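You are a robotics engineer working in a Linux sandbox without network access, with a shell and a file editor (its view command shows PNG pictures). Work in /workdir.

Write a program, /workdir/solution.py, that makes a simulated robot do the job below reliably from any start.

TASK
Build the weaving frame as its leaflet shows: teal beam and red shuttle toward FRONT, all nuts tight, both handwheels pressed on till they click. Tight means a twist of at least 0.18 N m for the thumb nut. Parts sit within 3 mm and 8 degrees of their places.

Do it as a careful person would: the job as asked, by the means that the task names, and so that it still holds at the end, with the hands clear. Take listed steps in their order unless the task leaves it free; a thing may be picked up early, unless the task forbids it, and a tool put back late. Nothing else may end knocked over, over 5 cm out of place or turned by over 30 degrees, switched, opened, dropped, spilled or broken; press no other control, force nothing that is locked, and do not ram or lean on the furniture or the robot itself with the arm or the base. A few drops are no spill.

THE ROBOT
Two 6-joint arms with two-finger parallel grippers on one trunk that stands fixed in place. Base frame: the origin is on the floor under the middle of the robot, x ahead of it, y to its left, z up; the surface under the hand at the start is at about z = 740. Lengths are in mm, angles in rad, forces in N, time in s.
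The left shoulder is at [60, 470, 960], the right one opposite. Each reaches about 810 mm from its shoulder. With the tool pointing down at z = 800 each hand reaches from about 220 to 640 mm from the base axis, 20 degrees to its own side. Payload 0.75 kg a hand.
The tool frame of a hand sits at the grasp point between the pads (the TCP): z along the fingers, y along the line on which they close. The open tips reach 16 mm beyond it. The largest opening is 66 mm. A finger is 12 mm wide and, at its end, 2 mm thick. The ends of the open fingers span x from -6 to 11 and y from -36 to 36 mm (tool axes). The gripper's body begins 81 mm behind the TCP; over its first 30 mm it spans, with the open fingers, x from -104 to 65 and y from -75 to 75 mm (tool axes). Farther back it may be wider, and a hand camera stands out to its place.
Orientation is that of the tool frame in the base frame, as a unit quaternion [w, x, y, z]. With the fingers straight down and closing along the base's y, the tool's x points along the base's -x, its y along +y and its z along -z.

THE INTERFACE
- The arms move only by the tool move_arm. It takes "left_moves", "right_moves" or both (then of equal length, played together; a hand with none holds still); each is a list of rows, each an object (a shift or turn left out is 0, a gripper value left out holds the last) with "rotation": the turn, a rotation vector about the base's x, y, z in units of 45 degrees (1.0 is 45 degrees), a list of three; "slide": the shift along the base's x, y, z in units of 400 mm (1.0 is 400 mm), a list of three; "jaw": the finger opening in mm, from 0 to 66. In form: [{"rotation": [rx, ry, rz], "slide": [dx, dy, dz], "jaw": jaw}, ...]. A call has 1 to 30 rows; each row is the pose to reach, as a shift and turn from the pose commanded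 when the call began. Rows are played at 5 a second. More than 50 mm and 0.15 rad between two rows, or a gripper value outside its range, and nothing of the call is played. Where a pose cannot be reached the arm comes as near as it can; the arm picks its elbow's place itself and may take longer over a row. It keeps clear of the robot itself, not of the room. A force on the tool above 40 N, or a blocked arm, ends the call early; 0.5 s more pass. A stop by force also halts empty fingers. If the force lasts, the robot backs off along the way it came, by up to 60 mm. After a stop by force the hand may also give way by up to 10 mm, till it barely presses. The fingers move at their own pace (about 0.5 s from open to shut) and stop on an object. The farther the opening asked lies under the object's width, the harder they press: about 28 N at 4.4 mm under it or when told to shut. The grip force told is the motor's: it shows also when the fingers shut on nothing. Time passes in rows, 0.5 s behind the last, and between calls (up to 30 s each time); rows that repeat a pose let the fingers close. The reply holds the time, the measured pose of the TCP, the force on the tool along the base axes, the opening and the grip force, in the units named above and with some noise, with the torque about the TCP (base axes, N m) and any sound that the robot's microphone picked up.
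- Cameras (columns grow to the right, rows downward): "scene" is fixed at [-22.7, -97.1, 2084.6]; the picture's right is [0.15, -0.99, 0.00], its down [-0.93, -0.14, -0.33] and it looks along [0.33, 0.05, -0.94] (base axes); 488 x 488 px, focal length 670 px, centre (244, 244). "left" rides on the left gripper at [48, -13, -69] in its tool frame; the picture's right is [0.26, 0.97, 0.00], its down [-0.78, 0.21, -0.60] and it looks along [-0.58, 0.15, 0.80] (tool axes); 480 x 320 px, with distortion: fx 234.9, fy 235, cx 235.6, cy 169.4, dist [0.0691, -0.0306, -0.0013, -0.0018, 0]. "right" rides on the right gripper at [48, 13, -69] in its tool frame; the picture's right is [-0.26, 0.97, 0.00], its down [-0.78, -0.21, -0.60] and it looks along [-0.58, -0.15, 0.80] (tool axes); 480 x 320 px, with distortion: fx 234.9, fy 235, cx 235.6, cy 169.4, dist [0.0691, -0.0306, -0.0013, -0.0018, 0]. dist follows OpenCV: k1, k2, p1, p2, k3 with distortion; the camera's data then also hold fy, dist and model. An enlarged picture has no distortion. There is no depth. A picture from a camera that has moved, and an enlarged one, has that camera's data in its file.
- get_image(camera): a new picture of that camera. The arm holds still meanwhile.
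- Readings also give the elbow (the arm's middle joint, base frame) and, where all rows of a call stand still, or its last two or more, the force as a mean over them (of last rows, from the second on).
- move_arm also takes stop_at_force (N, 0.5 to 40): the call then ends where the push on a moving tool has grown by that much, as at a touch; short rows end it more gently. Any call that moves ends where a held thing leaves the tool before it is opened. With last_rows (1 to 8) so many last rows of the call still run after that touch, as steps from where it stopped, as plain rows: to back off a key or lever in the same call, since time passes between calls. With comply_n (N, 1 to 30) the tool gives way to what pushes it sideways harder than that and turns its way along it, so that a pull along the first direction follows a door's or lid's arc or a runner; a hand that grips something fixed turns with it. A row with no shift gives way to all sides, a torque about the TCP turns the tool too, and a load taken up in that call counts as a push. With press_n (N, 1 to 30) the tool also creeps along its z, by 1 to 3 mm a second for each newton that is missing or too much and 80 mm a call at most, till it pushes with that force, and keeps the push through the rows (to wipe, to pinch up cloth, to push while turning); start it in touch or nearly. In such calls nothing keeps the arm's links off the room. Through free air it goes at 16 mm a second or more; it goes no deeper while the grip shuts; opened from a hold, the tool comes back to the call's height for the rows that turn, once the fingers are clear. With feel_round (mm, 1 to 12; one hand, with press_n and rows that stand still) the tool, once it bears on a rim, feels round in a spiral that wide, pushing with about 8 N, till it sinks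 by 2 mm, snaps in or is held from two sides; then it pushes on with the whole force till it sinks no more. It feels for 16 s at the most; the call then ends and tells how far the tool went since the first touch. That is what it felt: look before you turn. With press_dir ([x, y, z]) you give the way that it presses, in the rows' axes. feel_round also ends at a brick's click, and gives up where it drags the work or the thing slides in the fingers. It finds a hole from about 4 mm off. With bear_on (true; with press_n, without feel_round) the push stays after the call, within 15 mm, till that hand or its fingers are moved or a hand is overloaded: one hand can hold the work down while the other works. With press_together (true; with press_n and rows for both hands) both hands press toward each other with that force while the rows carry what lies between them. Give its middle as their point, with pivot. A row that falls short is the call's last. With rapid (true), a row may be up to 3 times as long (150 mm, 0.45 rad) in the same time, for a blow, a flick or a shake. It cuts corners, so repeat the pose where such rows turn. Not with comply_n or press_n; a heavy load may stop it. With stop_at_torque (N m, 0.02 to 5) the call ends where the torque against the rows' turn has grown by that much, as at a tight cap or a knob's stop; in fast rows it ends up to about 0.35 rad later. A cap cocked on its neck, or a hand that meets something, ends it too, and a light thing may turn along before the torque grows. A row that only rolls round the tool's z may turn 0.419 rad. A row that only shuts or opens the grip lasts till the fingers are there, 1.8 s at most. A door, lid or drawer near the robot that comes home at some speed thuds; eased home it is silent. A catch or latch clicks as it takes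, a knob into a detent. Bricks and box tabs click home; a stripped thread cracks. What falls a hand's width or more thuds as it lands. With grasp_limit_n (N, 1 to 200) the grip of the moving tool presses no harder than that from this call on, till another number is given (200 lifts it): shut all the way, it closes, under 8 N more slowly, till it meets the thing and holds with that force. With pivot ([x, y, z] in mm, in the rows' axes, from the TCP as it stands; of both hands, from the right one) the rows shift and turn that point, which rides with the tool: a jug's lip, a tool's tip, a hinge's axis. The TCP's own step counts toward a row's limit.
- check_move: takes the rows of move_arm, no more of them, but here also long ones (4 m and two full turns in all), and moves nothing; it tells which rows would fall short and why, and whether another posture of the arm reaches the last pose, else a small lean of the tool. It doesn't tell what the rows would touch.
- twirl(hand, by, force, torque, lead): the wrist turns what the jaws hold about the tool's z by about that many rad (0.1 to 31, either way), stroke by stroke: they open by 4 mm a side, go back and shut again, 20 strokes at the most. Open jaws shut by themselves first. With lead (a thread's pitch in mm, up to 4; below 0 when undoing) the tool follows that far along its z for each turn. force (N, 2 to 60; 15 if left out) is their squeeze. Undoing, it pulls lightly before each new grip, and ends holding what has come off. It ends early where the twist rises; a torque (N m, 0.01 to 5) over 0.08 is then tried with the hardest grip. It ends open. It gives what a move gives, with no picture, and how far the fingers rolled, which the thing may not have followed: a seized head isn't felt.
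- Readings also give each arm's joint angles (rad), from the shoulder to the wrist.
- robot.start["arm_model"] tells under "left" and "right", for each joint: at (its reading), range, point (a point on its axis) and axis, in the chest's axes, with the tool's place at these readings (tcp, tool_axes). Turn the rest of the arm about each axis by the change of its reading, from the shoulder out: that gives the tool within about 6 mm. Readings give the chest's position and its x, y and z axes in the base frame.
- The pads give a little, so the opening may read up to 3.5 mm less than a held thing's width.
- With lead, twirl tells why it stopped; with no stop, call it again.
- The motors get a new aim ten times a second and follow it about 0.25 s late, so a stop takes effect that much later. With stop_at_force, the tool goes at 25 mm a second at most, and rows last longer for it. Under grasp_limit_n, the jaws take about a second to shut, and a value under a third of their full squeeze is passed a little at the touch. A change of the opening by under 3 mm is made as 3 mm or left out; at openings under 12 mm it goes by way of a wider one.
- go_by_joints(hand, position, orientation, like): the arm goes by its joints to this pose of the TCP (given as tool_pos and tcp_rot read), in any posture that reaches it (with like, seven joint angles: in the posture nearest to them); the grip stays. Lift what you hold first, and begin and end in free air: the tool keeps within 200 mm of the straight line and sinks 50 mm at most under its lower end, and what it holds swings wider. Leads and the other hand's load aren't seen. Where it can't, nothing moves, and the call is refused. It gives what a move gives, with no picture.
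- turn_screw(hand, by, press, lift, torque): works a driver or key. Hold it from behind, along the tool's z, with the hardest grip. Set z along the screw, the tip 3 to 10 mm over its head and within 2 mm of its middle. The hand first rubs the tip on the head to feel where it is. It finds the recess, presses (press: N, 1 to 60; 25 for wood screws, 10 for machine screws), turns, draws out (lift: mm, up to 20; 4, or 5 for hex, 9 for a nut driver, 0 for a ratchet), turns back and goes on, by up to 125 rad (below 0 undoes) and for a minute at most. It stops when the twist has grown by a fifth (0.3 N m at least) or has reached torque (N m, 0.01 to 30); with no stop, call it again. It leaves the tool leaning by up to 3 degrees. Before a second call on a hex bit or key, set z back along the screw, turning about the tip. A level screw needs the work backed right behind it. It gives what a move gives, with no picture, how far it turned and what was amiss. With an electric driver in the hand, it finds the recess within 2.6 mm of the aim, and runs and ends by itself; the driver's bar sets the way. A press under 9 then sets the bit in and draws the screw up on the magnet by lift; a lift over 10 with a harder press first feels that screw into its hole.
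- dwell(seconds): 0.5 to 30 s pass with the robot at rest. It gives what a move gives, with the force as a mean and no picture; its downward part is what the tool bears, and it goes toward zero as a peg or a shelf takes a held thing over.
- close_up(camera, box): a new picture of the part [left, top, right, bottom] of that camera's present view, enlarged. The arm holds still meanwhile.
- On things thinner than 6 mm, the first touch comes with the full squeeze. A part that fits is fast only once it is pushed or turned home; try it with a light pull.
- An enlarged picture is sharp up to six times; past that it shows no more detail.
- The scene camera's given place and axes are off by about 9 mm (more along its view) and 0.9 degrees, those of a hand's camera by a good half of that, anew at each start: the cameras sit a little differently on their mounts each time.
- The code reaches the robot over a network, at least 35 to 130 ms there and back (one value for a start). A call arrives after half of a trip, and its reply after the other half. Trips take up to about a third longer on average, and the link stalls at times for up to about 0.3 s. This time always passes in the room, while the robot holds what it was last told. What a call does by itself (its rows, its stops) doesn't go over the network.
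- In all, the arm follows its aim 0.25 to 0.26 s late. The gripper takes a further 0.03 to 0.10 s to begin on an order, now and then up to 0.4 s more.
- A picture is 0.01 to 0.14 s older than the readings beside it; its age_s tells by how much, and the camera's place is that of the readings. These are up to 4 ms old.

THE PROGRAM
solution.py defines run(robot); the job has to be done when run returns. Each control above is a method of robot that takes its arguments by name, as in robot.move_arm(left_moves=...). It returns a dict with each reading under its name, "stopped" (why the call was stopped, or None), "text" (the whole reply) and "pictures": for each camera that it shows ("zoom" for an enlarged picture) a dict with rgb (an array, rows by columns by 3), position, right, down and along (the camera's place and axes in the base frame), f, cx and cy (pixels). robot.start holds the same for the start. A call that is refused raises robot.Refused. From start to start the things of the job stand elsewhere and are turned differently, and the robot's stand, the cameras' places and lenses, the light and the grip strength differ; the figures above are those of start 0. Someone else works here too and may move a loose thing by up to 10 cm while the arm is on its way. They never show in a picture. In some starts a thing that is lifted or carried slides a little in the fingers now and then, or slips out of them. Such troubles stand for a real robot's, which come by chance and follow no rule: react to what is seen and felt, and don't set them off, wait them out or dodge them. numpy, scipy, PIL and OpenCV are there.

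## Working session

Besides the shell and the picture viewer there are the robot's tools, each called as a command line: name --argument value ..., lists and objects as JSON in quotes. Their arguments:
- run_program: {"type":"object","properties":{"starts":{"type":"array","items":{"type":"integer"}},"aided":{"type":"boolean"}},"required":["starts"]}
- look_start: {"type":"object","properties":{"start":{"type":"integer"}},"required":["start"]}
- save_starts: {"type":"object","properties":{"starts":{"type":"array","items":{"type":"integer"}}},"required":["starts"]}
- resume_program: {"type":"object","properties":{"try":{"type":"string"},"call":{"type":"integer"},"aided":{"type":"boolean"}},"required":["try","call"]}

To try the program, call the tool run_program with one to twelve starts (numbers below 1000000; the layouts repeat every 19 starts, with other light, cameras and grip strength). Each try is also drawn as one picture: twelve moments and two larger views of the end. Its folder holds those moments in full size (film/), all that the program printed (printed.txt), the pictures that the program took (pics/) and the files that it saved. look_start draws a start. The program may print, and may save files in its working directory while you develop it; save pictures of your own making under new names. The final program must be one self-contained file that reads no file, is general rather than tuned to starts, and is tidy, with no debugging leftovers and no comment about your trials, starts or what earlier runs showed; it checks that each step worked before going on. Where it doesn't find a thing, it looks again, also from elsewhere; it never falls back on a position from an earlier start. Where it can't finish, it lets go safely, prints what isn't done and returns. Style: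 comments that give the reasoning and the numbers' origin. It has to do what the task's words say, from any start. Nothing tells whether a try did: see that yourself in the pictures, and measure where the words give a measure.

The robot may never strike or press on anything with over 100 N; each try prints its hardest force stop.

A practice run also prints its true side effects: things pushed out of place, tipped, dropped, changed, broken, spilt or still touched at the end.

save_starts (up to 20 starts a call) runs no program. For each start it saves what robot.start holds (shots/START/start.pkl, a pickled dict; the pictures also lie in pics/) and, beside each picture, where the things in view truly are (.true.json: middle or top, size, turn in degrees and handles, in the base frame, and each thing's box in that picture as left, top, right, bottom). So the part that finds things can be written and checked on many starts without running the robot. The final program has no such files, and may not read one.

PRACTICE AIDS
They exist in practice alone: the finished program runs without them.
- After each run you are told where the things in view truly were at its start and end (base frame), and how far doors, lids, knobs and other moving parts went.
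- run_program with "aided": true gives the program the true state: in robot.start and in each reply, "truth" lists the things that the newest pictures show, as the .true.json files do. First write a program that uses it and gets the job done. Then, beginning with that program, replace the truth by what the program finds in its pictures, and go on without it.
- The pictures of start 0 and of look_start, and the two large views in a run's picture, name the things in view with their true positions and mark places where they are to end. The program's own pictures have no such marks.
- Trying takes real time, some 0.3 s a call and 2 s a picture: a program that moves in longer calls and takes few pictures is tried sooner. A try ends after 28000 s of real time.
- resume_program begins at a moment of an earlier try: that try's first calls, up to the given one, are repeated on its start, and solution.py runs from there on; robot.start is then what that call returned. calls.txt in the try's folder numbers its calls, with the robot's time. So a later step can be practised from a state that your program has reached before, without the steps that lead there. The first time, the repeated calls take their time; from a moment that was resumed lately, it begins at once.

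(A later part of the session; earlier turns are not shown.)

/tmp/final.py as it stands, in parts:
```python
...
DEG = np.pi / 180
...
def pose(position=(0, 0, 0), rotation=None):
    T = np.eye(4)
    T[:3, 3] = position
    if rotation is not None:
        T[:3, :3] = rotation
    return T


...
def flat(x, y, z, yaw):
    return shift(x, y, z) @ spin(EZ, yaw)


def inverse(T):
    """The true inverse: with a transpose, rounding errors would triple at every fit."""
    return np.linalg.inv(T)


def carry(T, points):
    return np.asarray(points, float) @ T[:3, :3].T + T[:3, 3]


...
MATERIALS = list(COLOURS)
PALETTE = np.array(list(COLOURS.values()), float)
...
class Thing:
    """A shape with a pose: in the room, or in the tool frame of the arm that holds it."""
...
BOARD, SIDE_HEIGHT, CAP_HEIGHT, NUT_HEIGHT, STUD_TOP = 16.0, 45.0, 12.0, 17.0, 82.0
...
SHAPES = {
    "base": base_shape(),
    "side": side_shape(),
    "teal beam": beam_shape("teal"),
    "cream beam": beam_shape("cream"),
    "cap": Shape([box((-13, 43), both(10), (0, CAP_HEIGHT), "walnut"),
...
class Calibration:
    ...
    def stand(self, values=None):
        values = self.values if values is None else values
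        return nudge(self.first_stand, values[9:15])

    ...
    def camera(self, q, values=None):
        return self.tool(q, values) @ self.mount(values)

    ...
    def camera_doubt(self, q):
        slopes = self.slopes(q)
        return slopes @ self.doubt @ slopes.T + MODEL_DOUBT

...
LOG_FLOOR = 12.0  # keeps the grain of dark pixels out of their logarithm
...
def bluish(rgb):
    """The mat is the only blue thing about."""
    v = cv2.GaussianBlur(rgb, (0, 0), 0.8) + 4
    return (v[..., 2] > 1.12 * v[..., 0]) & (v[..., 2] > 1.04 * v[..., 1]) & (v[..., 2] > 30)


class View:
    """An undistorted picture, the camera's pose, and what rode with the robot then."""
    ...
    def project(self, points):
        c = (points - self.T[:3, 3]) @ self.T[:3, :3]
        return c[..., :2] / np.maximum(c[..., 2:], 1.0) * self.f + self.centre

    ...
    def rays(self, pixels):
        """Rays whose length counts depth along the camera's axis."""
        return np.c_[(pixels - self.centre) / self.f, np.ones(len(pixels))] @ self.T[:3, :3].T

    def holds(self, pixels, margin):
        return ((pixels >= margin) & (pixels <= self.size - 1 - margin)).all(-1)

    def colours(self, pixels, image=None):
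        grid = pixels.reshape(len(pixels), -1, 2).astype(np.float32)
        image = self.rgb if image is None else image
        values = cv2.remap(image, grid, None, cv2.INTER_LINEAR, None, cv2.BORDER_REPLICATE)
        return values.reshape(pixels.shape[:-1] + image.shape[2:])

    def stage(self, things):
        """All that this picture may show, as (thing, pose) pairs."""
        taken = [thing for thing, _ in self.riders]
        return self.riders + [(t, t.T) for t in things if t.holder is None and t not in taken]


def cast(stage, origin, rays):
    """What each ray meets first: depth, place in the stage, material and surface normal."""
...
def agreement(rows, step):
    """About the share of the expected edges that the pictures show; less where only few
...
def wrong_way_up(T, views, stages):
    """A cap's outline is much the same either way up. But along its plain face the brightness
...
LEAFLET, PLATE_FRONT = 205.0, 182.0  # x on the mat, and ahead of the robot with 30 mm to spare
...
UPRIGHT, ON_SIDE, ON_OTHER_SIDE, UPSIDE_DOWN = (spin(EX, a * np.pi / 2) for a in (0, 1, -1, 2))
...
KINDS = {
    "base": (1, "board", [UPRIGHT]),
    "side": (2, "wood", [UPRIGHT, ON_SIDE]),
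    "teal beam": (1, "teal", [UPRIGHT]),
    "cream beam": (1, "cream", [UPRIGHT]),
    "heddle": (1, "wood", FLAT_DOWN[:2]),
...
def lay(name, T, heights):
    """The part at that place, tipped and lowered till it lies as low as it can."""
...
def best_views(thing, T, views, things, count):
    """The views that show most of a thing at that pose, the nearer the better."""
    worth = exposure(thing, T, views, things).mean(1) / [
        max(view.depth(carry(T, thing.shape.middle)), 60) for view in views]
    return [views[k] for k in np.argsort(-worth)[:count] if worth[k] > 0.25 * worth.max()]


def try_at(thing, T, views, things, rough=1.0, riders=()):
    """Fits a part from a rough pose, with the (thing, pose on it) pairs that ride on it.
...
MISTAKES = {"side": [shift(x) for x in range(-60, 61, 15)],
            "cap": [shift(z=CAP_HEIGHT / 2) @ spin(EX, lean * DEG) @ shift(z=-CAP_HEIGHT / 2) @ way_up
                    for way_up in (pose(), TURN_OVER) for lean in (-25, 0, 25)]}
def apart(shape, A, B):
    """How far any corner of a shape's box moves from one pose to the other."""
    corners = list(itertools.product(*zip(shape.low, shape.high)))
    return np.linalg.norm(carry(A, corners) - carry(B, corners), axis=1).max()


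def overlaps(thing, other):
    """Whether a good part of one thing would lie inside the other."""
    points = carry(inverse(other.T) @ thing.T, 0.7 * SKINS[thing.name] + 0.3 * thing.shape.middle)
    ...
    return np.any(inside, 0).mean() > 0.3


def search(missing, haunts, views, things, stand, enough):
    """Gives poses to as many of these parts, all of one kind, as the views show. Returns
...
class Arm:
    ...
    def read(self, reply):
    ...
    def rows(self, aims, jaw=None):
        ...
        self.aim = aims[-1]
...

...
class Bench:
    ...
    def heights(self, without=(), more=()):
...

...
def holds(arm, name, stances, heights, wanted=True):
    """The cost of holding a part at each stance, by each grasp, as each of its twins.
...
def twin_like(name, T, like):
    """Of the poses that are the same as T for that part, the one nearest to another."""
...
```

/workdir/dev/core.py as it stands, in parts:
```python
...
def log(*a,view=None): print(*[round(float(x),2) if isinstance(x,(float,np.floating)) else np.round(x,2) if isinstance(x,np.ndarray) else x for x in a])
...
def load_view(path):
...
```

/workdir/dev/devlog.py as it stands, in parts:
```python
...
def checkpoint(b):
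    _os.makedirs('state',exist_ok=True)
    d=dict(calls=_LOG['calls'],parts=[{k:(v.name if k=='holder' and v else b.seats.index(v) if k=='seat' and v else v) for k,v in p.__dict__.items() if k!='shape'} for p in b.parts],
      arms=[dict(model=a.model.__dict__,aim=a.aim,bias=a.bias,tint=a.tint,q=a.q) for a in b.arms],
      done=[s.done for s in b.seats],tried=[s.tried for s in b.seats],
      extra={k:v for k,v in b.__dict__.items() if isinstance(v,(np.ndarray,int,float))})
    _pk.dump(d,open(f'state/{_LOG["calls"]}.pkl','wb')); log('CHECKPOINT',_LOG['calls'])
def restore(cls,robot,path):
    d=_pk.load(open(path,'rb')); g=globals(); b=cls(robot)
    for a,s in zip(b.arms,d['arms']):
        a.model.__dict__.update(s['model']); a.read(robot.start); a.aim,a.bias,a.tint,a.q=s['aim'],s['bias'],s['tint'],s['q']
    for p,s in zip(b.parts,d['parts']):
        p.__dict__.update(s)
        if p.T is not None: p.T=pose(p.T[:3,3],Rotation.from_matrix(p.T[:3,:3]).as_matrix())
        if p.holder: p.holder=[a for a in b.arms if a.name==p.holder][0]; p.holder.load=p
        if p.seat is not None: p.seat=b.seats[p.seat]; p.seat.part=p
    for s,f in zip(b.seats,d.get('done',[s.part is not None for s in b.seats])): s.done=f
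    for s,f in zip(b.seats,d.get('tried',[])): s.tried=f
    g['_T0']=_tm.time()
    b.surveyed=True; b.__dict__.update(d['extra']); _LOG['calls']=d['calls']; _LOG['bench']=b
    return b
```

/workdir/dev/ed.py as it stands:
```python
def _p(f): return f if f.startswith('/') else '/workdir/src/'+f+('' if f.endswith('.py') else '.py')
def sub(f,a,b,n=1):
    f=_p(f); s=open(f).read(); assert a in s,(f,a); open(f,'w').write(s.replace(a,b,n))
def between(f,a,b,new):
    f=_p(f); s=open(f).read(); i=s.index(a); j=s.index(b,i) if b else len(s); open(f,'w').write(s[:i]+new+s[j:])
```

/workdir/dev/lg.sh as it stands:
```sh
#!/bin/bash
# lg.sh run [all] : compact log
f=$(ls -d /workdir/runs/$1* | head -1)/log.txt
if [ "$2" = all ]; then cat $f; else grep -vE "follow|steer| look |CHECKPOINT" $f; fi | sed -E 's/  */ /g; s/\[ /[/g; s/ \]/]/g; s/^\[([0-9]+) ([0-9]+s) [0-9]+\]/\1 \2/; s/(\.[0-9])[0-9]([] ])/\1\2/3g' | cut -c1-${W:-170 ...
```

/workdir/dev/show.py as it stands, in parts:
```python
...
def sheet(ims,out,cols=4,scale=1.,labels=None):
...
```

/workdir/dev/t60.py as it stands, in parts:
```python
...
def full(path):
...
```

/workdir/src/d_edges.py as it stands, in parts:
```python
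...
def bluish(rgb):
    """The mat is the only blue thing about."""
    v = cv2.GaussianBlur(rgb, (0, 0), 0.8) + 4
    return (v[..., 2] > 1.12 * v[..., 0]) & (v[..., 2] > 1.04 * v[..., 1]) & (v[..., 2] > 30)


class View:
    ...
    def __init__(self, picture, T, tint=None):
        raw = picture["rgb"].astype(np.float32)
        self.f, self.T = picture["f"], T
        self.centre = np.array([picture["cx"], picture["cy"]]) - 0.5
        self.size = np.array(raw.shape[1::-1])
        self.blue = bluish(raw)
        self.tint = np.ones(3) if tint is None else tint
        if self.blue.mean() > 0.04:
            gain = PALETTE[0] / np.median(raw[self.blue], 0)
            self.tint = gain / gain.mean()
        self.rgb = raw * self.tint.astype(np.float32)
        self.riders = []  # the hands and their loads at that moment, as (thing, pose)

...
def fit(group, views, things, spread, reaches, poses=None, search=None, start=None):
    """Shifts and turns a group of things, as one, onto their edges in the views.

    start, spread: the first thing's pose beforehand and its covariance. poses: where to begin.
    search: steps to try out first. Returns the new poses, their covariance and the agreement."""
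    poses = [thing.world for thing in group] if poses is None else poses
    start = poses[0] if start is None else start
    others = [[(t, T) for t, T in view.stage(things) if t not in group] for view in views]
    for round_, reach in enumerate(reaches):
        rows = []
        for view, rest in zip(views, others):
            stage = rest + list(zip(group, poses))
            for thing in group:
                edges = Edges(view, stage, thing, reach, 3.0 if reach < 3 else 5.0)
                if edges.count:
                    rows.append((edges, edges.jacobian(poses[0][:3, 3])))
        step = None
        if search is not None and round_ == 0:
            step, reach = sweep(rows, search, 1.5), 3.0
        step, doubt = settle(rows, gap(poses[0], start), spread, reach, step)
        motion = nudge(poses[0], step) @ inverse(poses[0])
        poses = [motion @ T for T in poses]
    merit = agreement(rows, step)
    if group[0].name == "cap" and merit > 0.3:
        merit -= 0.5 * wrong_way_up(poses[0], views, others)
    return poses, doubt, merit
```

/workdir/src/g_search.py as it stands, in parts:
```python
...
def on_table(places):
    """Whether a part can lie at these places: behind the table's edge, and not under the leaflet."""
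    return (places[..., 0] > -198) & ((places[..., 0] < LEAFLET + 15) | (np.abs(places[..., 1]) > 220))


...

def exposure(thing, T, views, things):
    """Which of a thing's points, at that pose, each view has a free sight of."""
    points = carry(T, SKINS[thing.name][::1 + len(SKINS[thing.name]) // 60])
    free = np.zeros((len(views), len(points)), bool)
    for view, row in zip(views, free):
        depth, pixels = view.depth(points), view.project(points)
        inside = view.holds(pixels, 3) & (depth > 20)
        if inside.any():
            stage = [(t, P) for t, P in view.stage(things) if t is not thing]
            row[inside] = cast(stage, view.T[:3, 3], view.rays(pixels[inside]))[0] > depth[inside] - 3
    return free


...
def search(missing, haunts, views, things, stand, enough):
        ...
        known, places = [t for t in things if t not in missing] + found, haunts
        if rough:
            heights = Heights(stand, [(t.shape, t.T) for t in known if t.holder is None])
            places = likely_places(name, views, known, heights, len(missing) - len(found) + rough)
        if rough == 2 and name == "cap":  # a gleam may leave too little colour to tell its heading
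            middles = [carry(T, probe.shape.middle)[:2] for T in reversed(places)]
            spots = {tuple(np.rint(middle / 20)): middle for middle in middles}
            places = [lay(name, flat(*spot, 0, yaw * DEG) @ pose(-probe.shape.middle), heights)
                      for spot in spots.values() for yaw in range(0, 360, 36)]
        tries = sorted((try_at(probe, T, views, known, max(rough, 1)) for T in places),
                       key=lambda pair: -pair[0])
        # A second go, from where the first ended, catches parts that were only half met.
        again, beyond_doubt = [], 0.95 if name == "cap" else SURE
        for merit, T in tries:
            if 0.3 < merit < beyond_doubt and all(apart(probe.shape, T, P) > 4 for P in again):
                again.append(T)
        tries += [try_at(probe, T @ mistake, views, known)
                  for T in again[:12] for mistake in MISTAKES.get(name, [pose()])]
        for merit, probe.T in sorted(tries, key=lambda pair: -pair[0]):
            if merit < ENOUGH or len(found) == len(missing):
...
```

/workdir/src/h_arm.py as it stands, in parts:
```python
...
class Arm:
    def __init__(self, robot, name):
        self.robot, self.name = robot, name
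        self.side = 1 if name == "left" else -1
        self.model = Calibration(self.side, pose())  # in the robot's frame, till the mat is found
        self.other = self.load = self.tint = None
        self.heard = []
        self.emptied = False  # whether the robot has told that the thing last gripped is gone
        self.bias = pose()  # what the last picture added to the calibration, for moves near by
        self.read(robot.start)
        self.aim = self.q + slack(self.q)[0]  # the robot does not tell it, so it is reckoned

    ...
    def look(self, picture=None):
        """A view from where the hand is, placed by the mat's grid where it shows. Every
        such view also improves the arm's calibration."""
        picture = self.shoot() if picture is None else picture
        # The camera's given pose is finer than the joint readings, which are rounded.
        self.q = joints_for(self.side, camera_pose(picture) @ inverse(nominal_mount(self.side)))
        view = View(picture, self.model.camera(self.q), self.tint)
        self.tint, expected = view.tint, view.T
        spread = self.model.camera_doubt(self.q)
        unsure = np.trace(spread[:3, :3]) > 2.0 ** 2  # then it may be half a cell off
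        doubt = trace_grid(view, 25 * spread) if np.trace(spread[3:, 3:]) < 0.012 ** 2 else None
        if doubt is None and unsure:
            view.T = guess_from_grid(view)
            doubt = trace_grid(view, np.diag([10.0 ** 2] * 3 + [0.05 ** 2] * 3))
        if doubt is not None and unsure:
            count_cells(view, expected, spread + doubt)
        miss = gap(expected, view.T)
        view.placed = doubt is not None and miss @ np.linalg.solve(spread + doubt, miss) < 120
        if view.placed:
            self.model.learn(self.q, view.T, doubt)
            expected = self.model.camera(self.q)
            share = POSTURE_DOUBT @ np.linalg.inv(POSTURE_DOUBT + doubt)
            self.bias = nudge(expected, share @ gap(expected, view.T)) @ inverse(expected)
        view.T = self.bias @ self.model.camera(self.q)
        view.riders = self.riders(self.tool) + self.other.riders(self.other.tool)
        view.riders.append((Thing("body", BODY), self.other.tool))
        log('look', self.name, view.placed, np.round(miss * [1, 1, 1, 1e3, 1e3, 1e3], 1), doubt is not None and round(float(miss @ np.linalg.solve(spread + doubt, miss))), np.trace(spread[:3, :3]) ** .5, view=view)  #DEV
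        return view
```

```bash
cd /workdir/dev; cat > /tmp/x.py <<'EOF'
from ed import *
sub('d_edges','''            gain = PALETTE[0] / np.median(raw[self.blue], 0)
''','''            gain = PALETTE[0] / np.median(raw[self.blue], 0)
''')
sub('d_edges','''    merit = agreement(rows, step)
    if group[0].name == "cap" and merit > 0.3:
        merit -= 0.5 * wrong_way_up(poses[0], views, others)
''','''    merit, name = agreement(rows, step), group[0].name
    if name == "cap" and merit > 0.3:
        merit -= 0.5 * wrong_way_up(poses[0], views, others)
    # On the base's board, brass and walnut agree by as little as 0.4, and bare wood by 0.3 at most.
    if name in ("nut", "cap") and abs(carry(poses[0], SHAPES[name].corners)[:, 2].min() - BOARD) < 3:
        merit += 0.13
''')
sub('g_search','''    """Whether a part can lie at these places: behind the table's edge, and not under the leaflet."""
    return (places[..., 0] > -198) & ((places[..., 0] < LEAFLET + 15) | (np.abs(places[..., 1]) > 220))
''','''    """Whether a part can lie at these places: within the table's edges, and not under the leaflet."""
    x, y = places[..., 0], places[..., 1]
    return (x > -198) & (y > -398) & ((x < LEAFLET + 15) | (np.abs(y) > 220))
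''')
sub('g_search','''def exposure(thing, T, views, things):''','''def board_places(name, views, things, heights):
    """On the base's board, colour tells little. Poses round the spots where it is least plain."""
    base = next((thing for thing in things if thing.name == "base"), None)
    if base is None or name not in ("nut", "cap"):
        return []
    grid = np.stack(np.broadcast_arrays(*np.ogrid[-114:115:2, -84:85:2], BOARD + 5), -1)
    spots, contrast, shown = carry(base.T, grid), np.zeros(grid.shape[:2]), np.zeros(grid.shape[:2])
    for view in best_views(base, base.T, views, things, 6):
        pixels = view.project(spots)
        material = cast(view.stage(things), view.T[:3, 3], view.rays(pixels.reshape(-1, 2)))[2]
        bare = (material.reshape(shown.shape) == MATERIALS.index("board")) & view.holds(pixels, 2)
        bare = cv2.erode(np.uint8(bare), np.ones((5, 5)), borderValue=0)
        light = np.log(view.colours(pixels) + LOG_FLOOR)
        contrast += bare * np.linalg.norm(cv2.morphologyEx(light, cv2.MORPH_GRADIENT, None), axis=2) ** 2
        shown += bare
    score = cv2.GaussianBlur(contrast, (0, 0), 5) / (cv2.GaussianBlur(shown, (0, 0), 5) + 0.7)
    places = []
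    for _ in range(2):
        i, j = np.unravel_index(score.argmax(), score.shape)
        cv2.circle(score, (int(j), int(i)), 14, 0, -1)
        for rest in KINDS[name][2][:3]:
            yaws = range(0, 360, 36) if name == "cap" else range(0, 360, 60) if rest is ON_SIDE else [0]
            places += [lay(name, flat(*spots[i, j, :2], 0, yaw * DEG) @ rest @ pose(-SHAPES[name].middle),
                           heights) for yaw in yaws]
    return places


def exposure(thing, T, views, things):''')
sub('g_search','''                      for spot in spots.values() for yaw in range(0, 360, 36)]
''','''                      for spot in spots.values() for yaw in range(0, 360, 36)]
        if rough == 2:
            places += board_places(name, views, known, heights)
''')
EOF
PYTHONPATH=. python /tmp/x.py
cat > t123.py <<'EOF'
from core import *
for run,n in (('062_start88',112),('062_start88',20),('062_start88',10),('068_start125',133),('068_start125',11),('068_start125',14),('068_start129',177),('068_start129',45),('064_start108',41),('068_start126',14),('068_start126',36),('067_start118',50)):
    d=pickle.load(open(f'/workdir/runs/{run}/views/{n:03d}.pkl','rb')); raw=cv2.imdecode(d['rgb'],1).astype(np.float32)
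    v=cv2.GaussianBlur(raw,(0,0),.8)+4; b=bluish(raw); r=(v[...,1]/v[...,0])[b]
    out=[]
    for lim in (9,1.7,1.6,1.5):
        m=b&(v[...,1]<lim*v[...,0]); g=PALETTE[0]/np.median(raw[m],0); out.append((round(float(m.mean()),3),(g/g.mean()).round(2).tolist()))
    print(run,n,np.percentile(r,[5,25,50,75,95,99]).round(2),out)
EOF
python t123.py
```

```text
062_start88 112 [1.04 1.06 1.06 1.22 1.34 1.75] [(0.131, [0.86, 1.0, 1.14]), (0.129, [0.85, 1.0, 1.15]), (0.128, [0.85, 1.0, 1.15]), (0.127, [0.85, 1.0, 1.15])]
062_start88 20 [0.93 1.05 1.12 1.3  1.34 1.35] [(0.141, [0.9, 1.01, 1.09]), (0.141, [0.9, 1.01, 1.09]), (0.141, [0.9, 1.01, 1.09]), (0.141, [0.9, 1.01, 1.09])]
062_start88 10 [1.13 1.22 1.25 1.27 1.29 2.28] [(0.29, [1.02, 1.0, 0.98]), (0.285, [1.01, 1.01, 0.98]), (0.285, [1.01, 1.01, 0.98]), (0.284, [1.01, 1.01, 0.98])]
068_start125 133 [1.22 1.28 1.89 2.3  2.66 2.74] [(0.041, [1.21, 0.83, 0.96]), (0.017, [1.02, 1.0, 0.98]), (0.016, [1.02, 1.0, 0.98]), (0.015, [1.02, 1.0, 0.98])]
068_start125 11 [1.09 1.19 1.23 1.27 2.29 2.5 ] [(0.181, [1.12, 0.94, 0.94]), (0.159, [0.99, 1.02, 0.99]), (0.159, [0.99, 1.02, 0.99]), (0.158, [0.99, 1.03, 0.98])]
068_start125 14 [1.08 1.18 1.22 1.26 2.22 2.46] [(0.237, [1.02, 1.0, 0.98]), (0.217, [0.98, 1.02, 1.0]), (0.216, [0.97, 1.03, 1.0]), (0.215, [0.97, 1.03, 1.0])]
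068_start129 177 [1.06 1.21 1.23 1.25 2.33 2.59] [(0.133, [1.14, 0.88, 0.99]), (0.11, [0.98, 1.02, 1.0]), (0.11, [0.98, 1.02, 1.0]), (0.11, [0.98, 1.02, 1.0])]
068_start129 45 [1.22 1.31 1.33 2.11 2.4  2.66] [(0.277, [1.17, 0.93, 0.9]), (0.16, [1.05, 1.0, 0.95]), (0.157, [1.05, 1.01, 0.94]), (0.156, [1.05, 1.01, 0.94])]
064_start108 41 [1.06 1.1  1.14 1.16 1.21 1.23] [(0.169, [0.89, 1.0, 1.11]), (0.169, [0.89, 1.0, 1.11]), (0.169, [0.89, 1.0, 1.11]), (0.169, [0.89, 1.0, 1.11])]
068_start126 14 [1.05 1.08 1.1  1.12 1.13 1.14] [(0.127, [0.87, 1.01, 1.12]), (0.127, [0.87, 1.01, 1.12]), (0.127, [0.87, 1.01, 1.12]), (0.127, [0.87, 1.01, 1.12])]
068_start126 36 [1.04 1.07 1.09 1.1  1.13 1.14] [(0.157, [0.86, 1.0, 1.14]), (0.157, [0.86, 1.0, 1.14]), (0.157, [0.86, 1.0, 1.14]), (0.157, [0.86, 1.0, 1.14])]
067_start118 50 [1.07 1.12 1.14 1.16 1.18 1.2 ] [(0.011, [0.9, 0.99, 1.11]), (0.011, [0.9, 0.99, 1.11]), (0.011, [0.9, 0.99, 1.11]), (0.011, [0.9, 0.99, 1.11])]
```

```bash
cd /workdir/dev; cat > /tmp/x.py <<'EOF'
from ed import *
sub('d_edges','''    """The mat is the only blue thing about."""
    v = cv2.GaussianBlur(rgb, (0, 0), 0.8) + 4
    return (v[..., 2] > 1.12 * v[..., 0]) & (v[..., 2] > 1.04 * v[..., 1]) & (v[..., 2] > 30)
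''','''    """The mat is the only blue thing about. The teal beam comes close, but has far less red."""
    red, green, blue = cv2.split(cv2.GaussianBlur(rgb, (0, 0), 0.8) + 4)
    return (blue > 1.12 * red) & (blue > 1.04 * green) & (blue > 30) & (green < 1.7 * red)
''')
sub('d_edges','''        self.blue = bluish(raw)
        self.tint = np.ones(3) if tint is None else tint
''','''        self.tint = np.ones(3) if tint is None else tint
        self.blue = bluish(raw) & bluish(raw * self.tint)  # to some cameras, grey looks blue
''')
EOF
PYTHONPATH=. python /tmp/x.py; grep -n "bluish\|\.blue" ../src/*.py
cat > t124.py <<'EOF'
from core import *
import re
for run in ('062_start88','064_start108','068_start125','068_start129','068_start126'):
    run='/workdir/runs/'+run
    log_=open(run+'/log.txt').read()
    who={int(m.group(1)):m.group(2) for m in re.finditer(r'#(\d+) (?:look )?(left|right)',log_)}
    tints={'left':None,'right':None}; rows={'left':[],'right':[]}
    for p in sorted(glob.glob(run+'/views/*.pkl')):
        n=int(p[-7:-4]); d=pickle.load(open(p,'rb'))
        if n not in who: continue
        v=View(dict(rgb=cv2.imdecode(d['rgb'],1),f=d['f'],cx=0,cy=0),d['T'],tints[who[n]]); tints[who[n]]=v.tint; rows[who[n]].append((n,v.tint))
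    for arm,v in rows.items():
        t=np.log(np.array([x[1] for x in v])); m=np.median(t,0); d=np.abs(t-m).max(1)
        print(run[-12:],arm,len(v),np.exp(m).round(2),[(v[k][0],float(round(d[k],2))) for k in np.argsort(-d)[:5]])
EOF
python t124.py
```

```text
../src/d_edges.py:25:def bluish(rgb):
../src/d_edges.py:40:        self.blue = bluish(raw) & bluish(raw * self.tint)  # to some cameras, grey looks blue
../src/d_edges.py:41:        if self.blue.mean() > 0.04:
../src/d_edges.py:42:            gain = PALETTE[0] / np.median(raw[self.blue], 0)
../src/e_locate.py:31:        laid, seen = from_above(view, height, low, high, cell, view.blue.astype(np.float32))
../src/e_locate.py:46:    closed = cv2.morphologyEx(view.blue.astype(np.uint8), cv2.MORPH_CLOSE, np.ones((3, 3)))
../src/e_locate.py:181:    blue, lines = view.blue.astype(np.float32), GridLines(view, 1.5)
../src/g_search.py:59:    if view.blue.mean() > 0.02:
../src/g_search.py:60:        light -= np.log(np.median(rgb[view.blue].mean(1)) + LOG_FLOOR) - BRIGHTNESS[0]
../src/g_search.py:62:    return (1 / (1 + (off / 2) ** 4) * ~view.blue).astype(np.float32)
../src/g_search.py:95:        over_mat = covered(view, [(Thing("mat's top", MAT_TOP), pose())]) & ~view.blue
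/062_start88 left 121 [1.07 1.   0.93] [(119, 0.23), (118, 0.23), (115, 0.23), (117, 0.23), (116, 0.22)]
/062_start88 right 63 [0.98 1.01 1.  ] [(38, 0.04), (40, 0.04), (39, 0.04), (167, 0.04), (175, 0.04)]
064_start108 left 147 [0.99 1.   1.01] [(8, 0.05), (5, 0.04), (3, 0.04), (6, 0.03), (21, 0.03)]
064_start108 right 282 [0.97 1.   1.04] [(41, 0.08), (40, 0.07), (89, 0.07), (25, 0.06), (42, 0.06)]
068_start125 left 245 [1.04 1.   0.96] [(38, 0.04), (8, 0.04), (37, 0.03), (26, 0.03), (6, 0.03)]
068_start125 right 227 [1.01 1.02 0.97] [(42, 0.05), (49, 0.04), (43, 0.04), (14, 0.03), (423, 0.02)]
068_start129 left 148 [1.   1.02 0.98] [(34, 0.04), (38, 0.04), (37, 0.04), (166, 0.04), (36, 0.04)]
068_start129 right 45 [1.04 1.   0.96] [(42, 0.03), (12, 0.03), (41, 0.03), (146, 0.03), (63, 0.03)]
068_start126 left 152 [0.94 0.99 1.07] [(34, 0.05), (35, 0.04), (124, 0.04), (33, 0.04), (74, 0.03)]
068_start126 right 56 [0.9  1.   1.09] [(36, 0.05), (37, 0.04), (14, 0.04), (13, 0.03), (190, 0.03)]
```

```bash
cd /workdir/dev; cat > t125.py <<'EOF'
from core import *
ims=[]
for n in (110,111,112,115,118,20):
    d=pickle.load(open(f'/workdir/runs/062_start88/views/{n:03d}.pkl','rb')); raw=cv2.imdecode(d['rgb'],1)
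    b=bluish(raw.astype(np.float32))&bluish(raw*np.array([1.07,1,.93])); o=raw.copy(); o[b&(np.indices(b.shape).sum(0)%4==0)]=(255,0,0); ims.append(o)
sheet(ims,'/workdir/pics/a.png',cols=3)
EOF
python t125.py
```

```text
(no output)
```

View /workdir/pics/a.png

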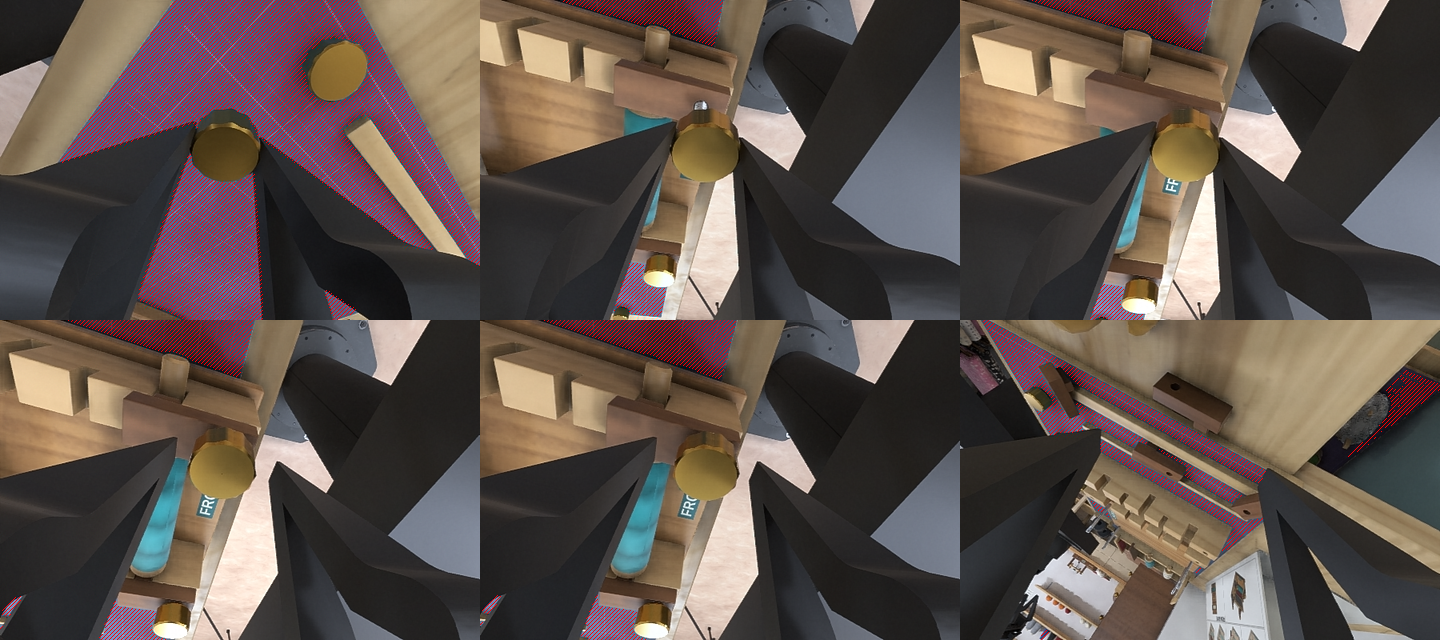

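```bash
cd /workdir/dev; cat > /tmp/x.py <<'EOF'
from ed import *
sub('h_arm','''        self.other = self.load = self.tint = None
''','''        self.other = self.load = None
        self.tints = [np.ones(3)]  # what has taken the camera's colour cast out, view by view
''')
sub('h_arm','''        view = View(picture, self.model.camera(self.q), self.tint)
        self.tint, expected = view.tint, view.T
        spread = self.model.camera_doubt(self.q)
''','''        view = View(picture, self.model.camera(self.q), np.median(self.tints, 0))
        self.tints.append(view.tint)
        expected, spread = view.T, self.model.camera_doubt(self.q)
''')
sub('/workdir/dev/devlog.py','tint=a.tint,q=a.q','tint=np.median(a.tints,0),q=a.q')
sub('/workdir/dev/devlog.py',"a.aim,a.bias,a.tint,a.q=s['aim'],s['bias'],s['tint'],s['q']","a.aim,a.bias,a.tints,a.q=s['aim'],s['bias'],[s['tint']]*20,s['q']")
EOF
PYTHONPATH=. python /tmp/x.py; grep -n "tint" off.py; sed -n 36,48p ../src/h_arm.py
sed -i "s/tints={'left':None,'right':None}/tints={'left':[np.ones(3)],'right':[np.ones(3)]}/; s/d\['T'\],tints\[who\[n\]\]); tints\[who\[n\]\]=v.tint/d['T'],np.median(tints[who[n]],0)); tints[who[n]].append(v.tint)/" t124.py; python t124.py
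for r in 125 127 128; do W=120 ./lg.sh 068_start$r all | grep -E "TROUBLE|CHECKPOINT" | grep -A1 TROUBLE | head -12; done
```

```text
class Arm:
    def __init__(self, robot, name):
        self.robot, self.name = robot, name
        self.side = 1 if name == "left" else -1
        self.model = Calibration(self.side, pose())  # in the robot's frame, till the mat is found
        self.other = self.load = None
        self.tints = [np.ones(3)]  # what has taken the camera's colour cast out, view by view
        self.heard = []
        self.emptied = False  # whether the robot has told that the thing last gripped is gone
        self.bias = pose()  # what the last picture added to the calibration, for moves near by
        self.read(robot.start)
/062_start88 left 121 [1.07 1.   0.93] [(116, 0.08), (118, 0.07), (115, 0.07), (117, 0.07), (114, 0.06)]
/062_start88 right 63 [0.99 1.01 1.  ] [(35, 0.04), (38, 0.04), (40, 0.04), (39, 0.04), (36, 0.03)]
064_start108 left 147 [0.99 1.   1.01] [(8, 0.05), (5, 0.04), (3, 0.04), (6, 0.03), (21, 0.03)]
064_start108 right 282 [0.97 1.   1.04] [(41, 0.08), (40, 0.07), (89, 0.07), (25, 0.06), (42, 0.06)]
068_start125 left 245 [1.04 1.   0.96] [(38, 0.04), (8, 0.04), (37, 0.03), (26, 0.03), (6, 0.03)]
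068_start125 right 227 [1.01 1.02 0.97] [(42, 0.05), (43, 0.04), (49, 0.03), (48, 0.03), (14, 0.02)]
068_start129 left 148 [1.   1.02 0.98] [(36, 0.04), (34, 0.04), (37, 0.04), (166, 0.04), (38, 0.04)]
068_start129 right 45 [1.04 1.   0.96] [(41, 0.03), (63, 0.03), (146, 0.03), (42, 0.03), (12, 0.02)]
068_start126 left 152 [0.94 0.99 1.07] [(34, 0.05), (35, 0.04), (124, 0.04), (33, 0.04), (5, 0.03)]
068_start126 right 56 [0.9  1.01 1.1 ] [(36, 0.05), (37, 0.04), (14, 0.03), (190, 0.03), (13, 0.03)]
659 964s TROUBLE a nut is not on its stud 
659 964s CHECKPOINT 659
--
826 1237s TROUBLE the fingers shut to 0.0 mm on the nut 
826 1237s CHECKPOINT 826
--
861 1288s TROUBLE the nut is not where it was set down 
861 1288s CHECKPOINT 861
919 1439s TROUBLE not to be found: nut 
919 1439s CHECKPOINT 919
969 1552s TROUBLE not to be found: nut 
969 1552s CHECKPOINT 969
628 914s TROUBLE the cap is not where it was 
628 914s CHECKPOINT 628
678 1170s TROUBLE not to be found: cap 
678 1170s CHECKPOINT 678
--
724 1394s TROUBLE the cap is not where it was 
724 1394s CHECKPOINT 724
734 1411s TROUBLE no free way for the right arm 
734 1411s CHECKPOINT 734
749 1469s TROUBLE no free way for the right arm 
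749 1469s CHECKPOINT 749
849 1919s TROUBLE not to be found: cap 
804 1189s TROUBLE the nut is not where it was 
804 1189s CHECKPOINT 804
--
814 1209s TROUBLE the nut is not where it was 
814 1209s CHECKPOINT 814
870 1340s TROUBLE not to be found: nut 
870 1340s CHECKPOINT 870
920 1450s TROUBLE not to be found: nut 
920 1450s CHECKPOINT 920
971 1560s TROUBLE not to be found: nut 
971 1560s CHECKPOINT 971
1070 1789s TROUBLE not to be found: nut 
```

```bash
cd /workdir/dev; cat > t126.py <<'EOF'
from t60 import *
import re
for run,c,name,last in (('068_start125',861,'nut',919),('068_start127',628,'cap',678),('068_start128',814,'nut',870)):
    run='/workdir/runs/'+run
    b=full(f'{run}/state/{c}.pkl')
    L=open(run+'/log.txt').read().split('\n')
    ns=[int(g.group(2)) for l in L for g in [re.search(r'^\[(\d+) .*#(\d+)\s+look',l)] if g and c<int(g.group(1))<last]
    V=[load_view(f'{run}/views/{k:03d}.pkl') for k in ns]
    part=[p for p in b.aboard if p.name==name][0]; true=part.T; part.T=None
    print(run,ns,carry(true,part.shape.middle).round(1))
    for k in range(2,8):
        t=time.time(); part.T=None; h=search([part],[],V[1:k],b.things,b.arms[0].model.stand(),max(0.7-0.05*(k-2),0.5))
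        print(k,np.round(h),part.T is not None and round(apart(part.shape,true,twin_like(name,part.T,true)),1),round(time.time()-t,1))
EOF
python t126.py
```

```text
/workdir/runs/068_start125 [135, 136, 137, 138, 139, 140, 141, 142, 143, 144, 145, 146, 147, 148, 149, 150, 151, 152, 153] [-68.1   8.   24.6]
found nut 0.82 [-69.    8.3  24.4] [0. 0. 1.] 1
2 [] 1.0 1.3
found nut 0.79 [-68.9   8.7  23.9] [ 0. -0.  1.] 0
3 [] 1.2 1.6
found nut 0.83 [-68.9   8.7  24. ] [ 0. -0.  1.] 2
4 [] 1.2 1.9
found nut 0.84 [-68.9   8.8  24.1] [ 0. -0.  1.] 1
5 [] 1.2 2.3
found nut 0.84 [-68.9   8.8  24.1] [ 0. -0.  1.] 1
6 [] 1.2 2.3
found nut 0.81 [-68.9   8.7  23.9] [0. 0. 1.] 9
7 [] 1.3 2.9
/workdir/runs/068_start127 [101, 102, 103, 104, 105, 106, 107, 108, 109, 110, 111, 112, 113, 114, 115, 116, 117, 118, 119, 120] [-78.3  90.9  26.7]
found cap 0.72 [-78.6  92.9  24.2] [-0.2   0.98  0.01] 11
2 [] 6.1 4.9
found cap 0.68 [-78.2  92.6  25.6] [-0.19  0.98  0.  ] 11
3 [] 4.8 7.1
found cap 0.77 [-78.2  92.8  25.4] [-0.2   0.98  0.01] 11
4 [] 5.3 7.1
found cap 0.77 [-78.2  92.8  25.4] [-0.2   0.98  0.01] 11
5 [] 5.3 12.6
found cap 0.77 [-78.2  92.8  25.4] [-0.2   0.98  0.01] 11
6 [] 5.3 9.2
found cap 0.77 [-78.2  92.8  25.4] [-0.2   0.98  0.01] 11
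7 [] 5.3 9.4
/workdir/runs/068_start128 [129, 130, 131, 132, 133, 134, 135, 136, 137, 138, 139, 140, 141, 142, 143, 144, 145, 146, 147] [-39.5 -14.2  24.3]
found nut 0.86 [-39.9 -13.8  24.3] [ 0. -0.  1.] -1
2 [] 1.0 1.1
found nut 0.82 [-39.7 -14.   24.6] [-0.  0.  1.] 5
3 [] 1.0 1.4
found nut 0.83 [-39.7 -13.9  24.6] [-0.  0.  1.] -10
4 [] 1.1 1.8
found nut 0.83 [-39.7 -13.9  24.6] [-0.  0.  1.] -10
5 [] 1.1 1.9
found nut 0.83 [-39.7 -13.9  24.6] [-0. -0.  1.] -10
6 [] 1.1 1.9
found nut 0.82 [-39.6 -13.9  24.6] [-0.01 -0.    1.  ] -1
7 [] 1.1 2.2
```

```bash
cd /workdir/dev; W=150 ./lg.sh 068_start125 all | awk '($1>=636 && $1<=672) || ($1>=816 && $1<=838)' | grep -v follow
```

```text
638 926s stroke 2.99 2.7 0 0.1 [-4.62 3.5 0.7] 24.8
641 931s #103 look left True [-0.2 -0. 0. -0. -0.5 -1.4] 1 0.53
641 931s measure base 11 tries 0 0.66 [-0.17 0.2 0.0 0.2 0.0 3.]
641 931s measure nut 1 tries 0 0.77 [0.13 -0.0 0.1 -0.1 0.1 0.]
641 931s steer [2.59 0.11 2.9 12.0 -30.8 -0.2] [2.6 -14.6 -23.8 11.8 -2.2 9.1] [-0.5 1.1 -0.1]
642 932s steer [0.65 1.07 -0.4 15.0 -24.2 -3.5] [2.9 -35.5 -15.8 7.9 -8.7 6.8] [1.4 -0.8 -1.8]
646 942s stroke 2.28 2.69 0 0.0 [0.7 -0.8 0.8] 24.8
649 947s #104 look left True [-0.2 -0.2 -0. -0.1 -1.1 -3.7] 5 0.53
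649 947s measure base 11 tries 0 0.65 [0.05 -0.0 -0.0 0.2 0.1 -0.1]
649 947s measure nut 1 tries 0 0.8 [-0.01 0.05 -0.0 -0.1 -0.0 0.]
649 947s steer [3.01 1.3 0.52 17. -32.3 -0.2] [2.3 -9.3 -22.9 8.5 -6.0 7.6] [-4.0 3.4 0.0]
650 948s steer [1.03 1.8 0.38 14.2 -28.4 -3.0] [2.3 -15.2 -11.5 3.2 -15.0 5.9] [-4.9 3.8 -0.6]
651 948s steer [-0.25 0.96 0.3 10.6 -22.6 -1.2] [2.4 -15.2 -11.4 3.0 -11.9 5.9] [-0.9 1.2 -0.2]
652 949s steer [-0.34 0.96 0.3 10.7 -22.5 -1.2] [2.5 -15.3 -11.3 1.1 -9.1 5.8] [-0.8 1.3 -0.8]
656 960s stroke 1.33 2.69 0 0.1 [-3.1 2.9 -0.3] 24.8
659 964s #105 look left True [-0.2 -0.8 -0.1 0.6 -0.3 -1.2] 4 0.53
659 964s measure base 11 tries 0 -0.1 [-0.78 -0.2 0.02 0.0 -0.0 3.9]
659 964s measure nut 1 tries 4 0.05 [-0.36 -0.0 0.2 -0.0 -0.1 -0.]
659 964s TROUBLE a nut is not on its stud 
659 964s CHECKPOINT 659
665 971s #106 look left True [0.1 0.3 -0.4 -0.3 0.3 0.1] 2 0.54
665 971s frame 0.88 [16.99 17.2 -1.5 6.6 5.2 82.7]
665 971s measure base 11 tries 0 0.85 [0.55 -0.2 -0.0 0.3 0.1 0.5]
667 976s #107 look left True [0.2 -0.1 -0.1 -0.5 -0.3 1.3] 1 0.54
667 976s measure nut 1 tries 0 0.79 [-0.54 -0.7 -0.0 5.1 -7.3 0.0]
667 976s CHECKPOINT 667
670 988s #108 look left True [-0.4 -0.1 0.1 -0.1 -0.9 1.7] 2 0.53
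670 988s measure base 11 tries 0 0.82 [-0.86 -0.2 0.0 0.0 0.3 -3.3]
671 990s steer [1.52 1.98 -4.1 5.8 -4.2 6.5] [-1.7 -7.0 -1. 3.2 -2.4 -5.5] [0.3 0.2 1.5]
672 990s steer [1.18 1.47 -4.5 4.7 -0.7 7.4] [-1.8 -3.1 -8.3 -2.0 6.1 1.4] [0.9 -1.2 1.5]
816 1219s #125 look right True [0.3 0.4 -0. -2. 1.3 0.4] 2 0.56
816 1219s measure base 12 tries 12 0.51 [1.24 3.9 0.1 0.1 0.1 -38.8]
818 1224s #126 look right True [0.1 -0.1 -0.1 -0.1 0.5 1.1] 1 0.61
818 1224s frame 0.92 [-1.08 -0.3 0.1 -4.1 3.8 3.7]
818 1224s measure base 12 tries 0 0.89 [0.12 -0.0 0.1 -0.4 0.0 1.4]
818 1224s measured [3.94 -0.64 -37.9]
818 1224s CHECKPOINT 818
818 1224s MOVE nut left 4.49 to [-75.53 10.8 16.1] lean [0.2 0. -0.9]
821 1232s #127 look left True [0.2 -0.2 0.1 0.4 2.2 0.3] 1 0.55
821 1232s measure nut 1 tries 2 0.71 [-0.27 -0.1 -0.0 12.6 -5.4 0.0]
821 1232s odd 0.0
822 1234s steer [-0.81 0.75 -4.7 3.3 0.7 -2.3] [4.3 -5.3 -1. 5.9 -2.4 -6.] [1.1 -0.9 1.8]
823 1235s steer [-0.17 0.7 -4.26 3.5 0.7 -0.8] [3.8 -5.1 -3.7 1.4 3.1 -1.8] [1.2 -0.2 1.4]
824 1236s steer [1.59 0.03 -1.9 0.3 -7.0 -1.6] [3.7 -4.7 -4.7 1.4 -2.9 -4.5] [0.3 -0. 1.]
825 1236s reached [-0.25 0.18 -0.4]
826 1237s gripped 0.0 25.5
826 1237s TROUBLE the fingers shut to 0.0 mm on the nut 
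826 1237s CHECKPOINT 826
833 1249s #128 look right True [-0.5 -0.2 -0.3 -0.1 -0.1 0.8] 1 0.6
833 1249s frame 0.95 [-0.27 0.1 0.1 -0.7 6.3 -1.8]
833 1249s measure base 12 tries 0 0.96 [0.24 0.0 0.0 -0.2 0.1 -0.3]
836 1255s #129 look left True [-0.6 -0. 0. 0.2 -1.9 0.9] 3 0.56
836 1255s measure nut 1 tries 6 0.07 [0.45 1.1 0.0 -8.1 3.1 -0.0]
838 1259s #130 look left True [0.2 -0.2 -0.1 -0.6 -0.3 0.3] 1 0.54
838 1259s measure nut 1 tries 30 0.07 [0.73 -0.1 -0.0 7.6 2.9 0.2]
838 1259s found nut 0.81 [-134.8 306.6 8.1] [-0. 0. 1.] 180
838 1259s CHECKPOINT 838
838 1259s MOVE nut left 4.51 to [-67.53 8.4 16.1] lean [-0.2 0. -0.9]
```

```bash
cd /workdir/dev; cat > t127.py <<'EOF'
from t60 import *
import re
for run in sorted(glob.glob('/workdir/runs/06[78]_start*'))[int(sys.argv[1])::2]:
    cs=sorted(int(os.path.basename(f)[:-4]) for f in glob.glob(run+'/state/*.pkl'))
    L=open(run+'/log.txt').read().split('\n')
    looks=[(int(g.group(1)),int(g.group(2))) for l in L for g in [re.search(r'^\[(\d+) .*#(\d+)\s+look',l)] if g]
    res=[]
    for c in (cs[0],cs[len(cs)//3],cs[len(cs)*2//3]):
        b=full(f'{run}/state/{c}.pkl')
        if b.aboard or any(p.T is None for p in b.parts) or any(a.load for a in b.arms): continue
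        ns=[n for k,n in looks if k<=c]
        V=[load_view(f'{run}/views/{k:03d}.pkl') for k in ns[-20 if c==cs[0] else -6:]]
        V=[v for v in V if c==cs[0] or any(t.name=='base' and apart(t.shape,t.T,b.base.T)<3 for t in v.things)]
        if not V: continue
        H=b.heights()
        for name in('nut','cap'):
            probe=Thing(name,SHAPES[name]); P=board_places(name,V,b.things,H)
            tries=sorted((try_at(probe,T,V,b.things,2) for T in P),key=lambda p:-p[0])
            tries+=[try_at(probe,T@m,V,b.things) for me,T in tries[:4] if me>.3 for m in MISTAKES.get(name,[pose()])]
            me,T=max(tries,key=lambda p:p[0]); probe.T=T
            ov=any(overlaps(probe,t) for t in b.things if t.name not in('mat','table','base'))
            res.append(f'{c}/{len(V)} {name} {me:.2f}'+('o' if ov else '')+(str(carry(inverse(b.base.T),probe.middle).round()) if me>.48 else ''))
    print(run[-8:],res,flush=True)
EOF
(python t127.py 0 > /tmp/a.txt 2>&1 &) ; time python t127.py 1; sleep 5; cat /tmp/a.txt
```

```text
start113 ['64/20 nut 0.51[117. -10.  29.]', '64/20 cap 0.55[123.   3.  29.]', '417/5 nut 0.00', '417/5 cap 0.00', '732/3 nut 0.25', '732/3 cap 0.82[-61. -29.  78.]']
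start115 ['64/20 nut 0.35', '64/20 cap 0.21', '420/6 nut 0.36', '420/6 cap 0.27']
start117 ['65/20 nut 0.45', '65/20 cap 0.34', '722/6 nut 0.42', '722/6 cap 0.22']
start119 ['66/20 nut 0.47', '66/20 cap 0.39', '699/6 nut 0.56[-98.  50.  25.]', '699/6 cap 0.67[-103.   49.   22.]']
start121 ['64/20 nut 0.35', '64/20 cap 0.40', '418/1 nut 0.27', '418/1 cap 0.25', '822/1 nut 0.42', '822/1 cap 0.45']
start123 ['62/20 nut 0.35', '62/20 cap 0.43', '383/6 nut 0.27', '383/6 cap 0.34']
start125 ['62/20 nut 0.40', '62/20 cap 0.29', '449/1 nut 0.31', '449/1 cap 0.46', '838/5 nut 0.42', '838/5 cap 0.42']
start127 ['68/20 nut 0.36', '68/20 cap 0.30', '360/6 nut 0.00', '360/6 cap 0.00', '724/6 nut 0.56[ 12. -19.  29.]', '724/6 cap 0.82[15.  1. 25.]']
start129 ['63/20 nut 0.47', '63/20 cap 0.38', '419/6 nut 0.38', '419/6 cap 0.23', '766/5 nut 0.37', '766/5 cap 0.35']
start131 ['62/20 nut 0.44', '62/20 cap 0.30', '345/6 nut 0.43', '345/6 cap 0.41', '674/6 nut 0.38', '674/6 cap 0.40']
start133 ['64/20 nut 0.30', '64/20 cap 0.20', '401/6 nut 0.38', '401/6 cap 0.53[-88.  40.  66.]']
start135 ['65/20 nut 0.41', '65/20 cap 0.39', '290/6 nut 0.30', '290/6 cap 0.27', '679/6 nut 0.22', '679/6 cap 0.90[-110.  -47.   78.]']
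start112 ['63/20 nut 0.46', '63/20 cap 0.26', '354/6 nut 0.61[107.  -9.  29.]', '354/6 cap 0.50[107. -10.  27.]', '741/5 nut 0.44', '741/5 cap 0.28']
start114 ['66/20 nut 0.37', '66/20 cap 0.21', '467/1 nut 0.39', '467/1 cap 0.37']
start116 ['65/20 nut 0.40', '65/20 cap 0.56[116.  12.  30.]', '403/6 nut 0.48o[-34.  61.  29.]', '403/6 cap 0.62[-27.  51.  68.]', '796/5 nut 0.45', '796/5 cap 0.58[72. 49. 77.]']
start118 ['62/20 nut 0.42', '62/20 cap 0.34', '459/6 nut 0.50[-94.  29.  72.]', '459/6 cap 0.28', '783/6 nut 0.33', '783/6 cap 0.30']
start120 ['68/20 nut 0.38', '68/20 cap 0.46', '403/6 nut 0.42', '403/6 cap 0.57[39. 33. 66.]', '796/4 nut 0.30', '796/4 cap 0.29']
start122 ['537/6 nut 0.47', '537/6 cap 0.78[-88.  61.  79.]', '840/6 nut 0.44', '840/6 cap 0.25']
start124 ['480/6 nut 0.28', '480/6 cap 0.35', '965/6 nut 0.66[ 8.  7. 24.]', '965/6 cap 0.27']
start126 ['64/20 nut 0.40', '64/20 cap 0.47', '407/1 nut 0.39', '407/1 cap 0.43', '734/4 nut 0.43', '734/4 cap 0.51[-116.   29.   26.]']
start128 ['62/20 nut 0.39', '62/20 cap 0.28', '427/1 nut 0.46', '427/1 cap 0.38']
start130 ['62/20 nut 0.39', '62/20 cap 0.35', '380/6 nut 0.00', '380/6 cap 0.00', '730/6 nut 0.35', '730/6 cap 0.20']
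start132 ['63/20 nut 0.44', '63/20 cap 0.29', '430/5 nut 0.36', '430/5 cap 0.29', '963/3 nut 0.44', '963/3 cap 0.61[-95.  57.  93.]']
real	2m32.107s
user	2m29.656s
sys	0m0.442s
```

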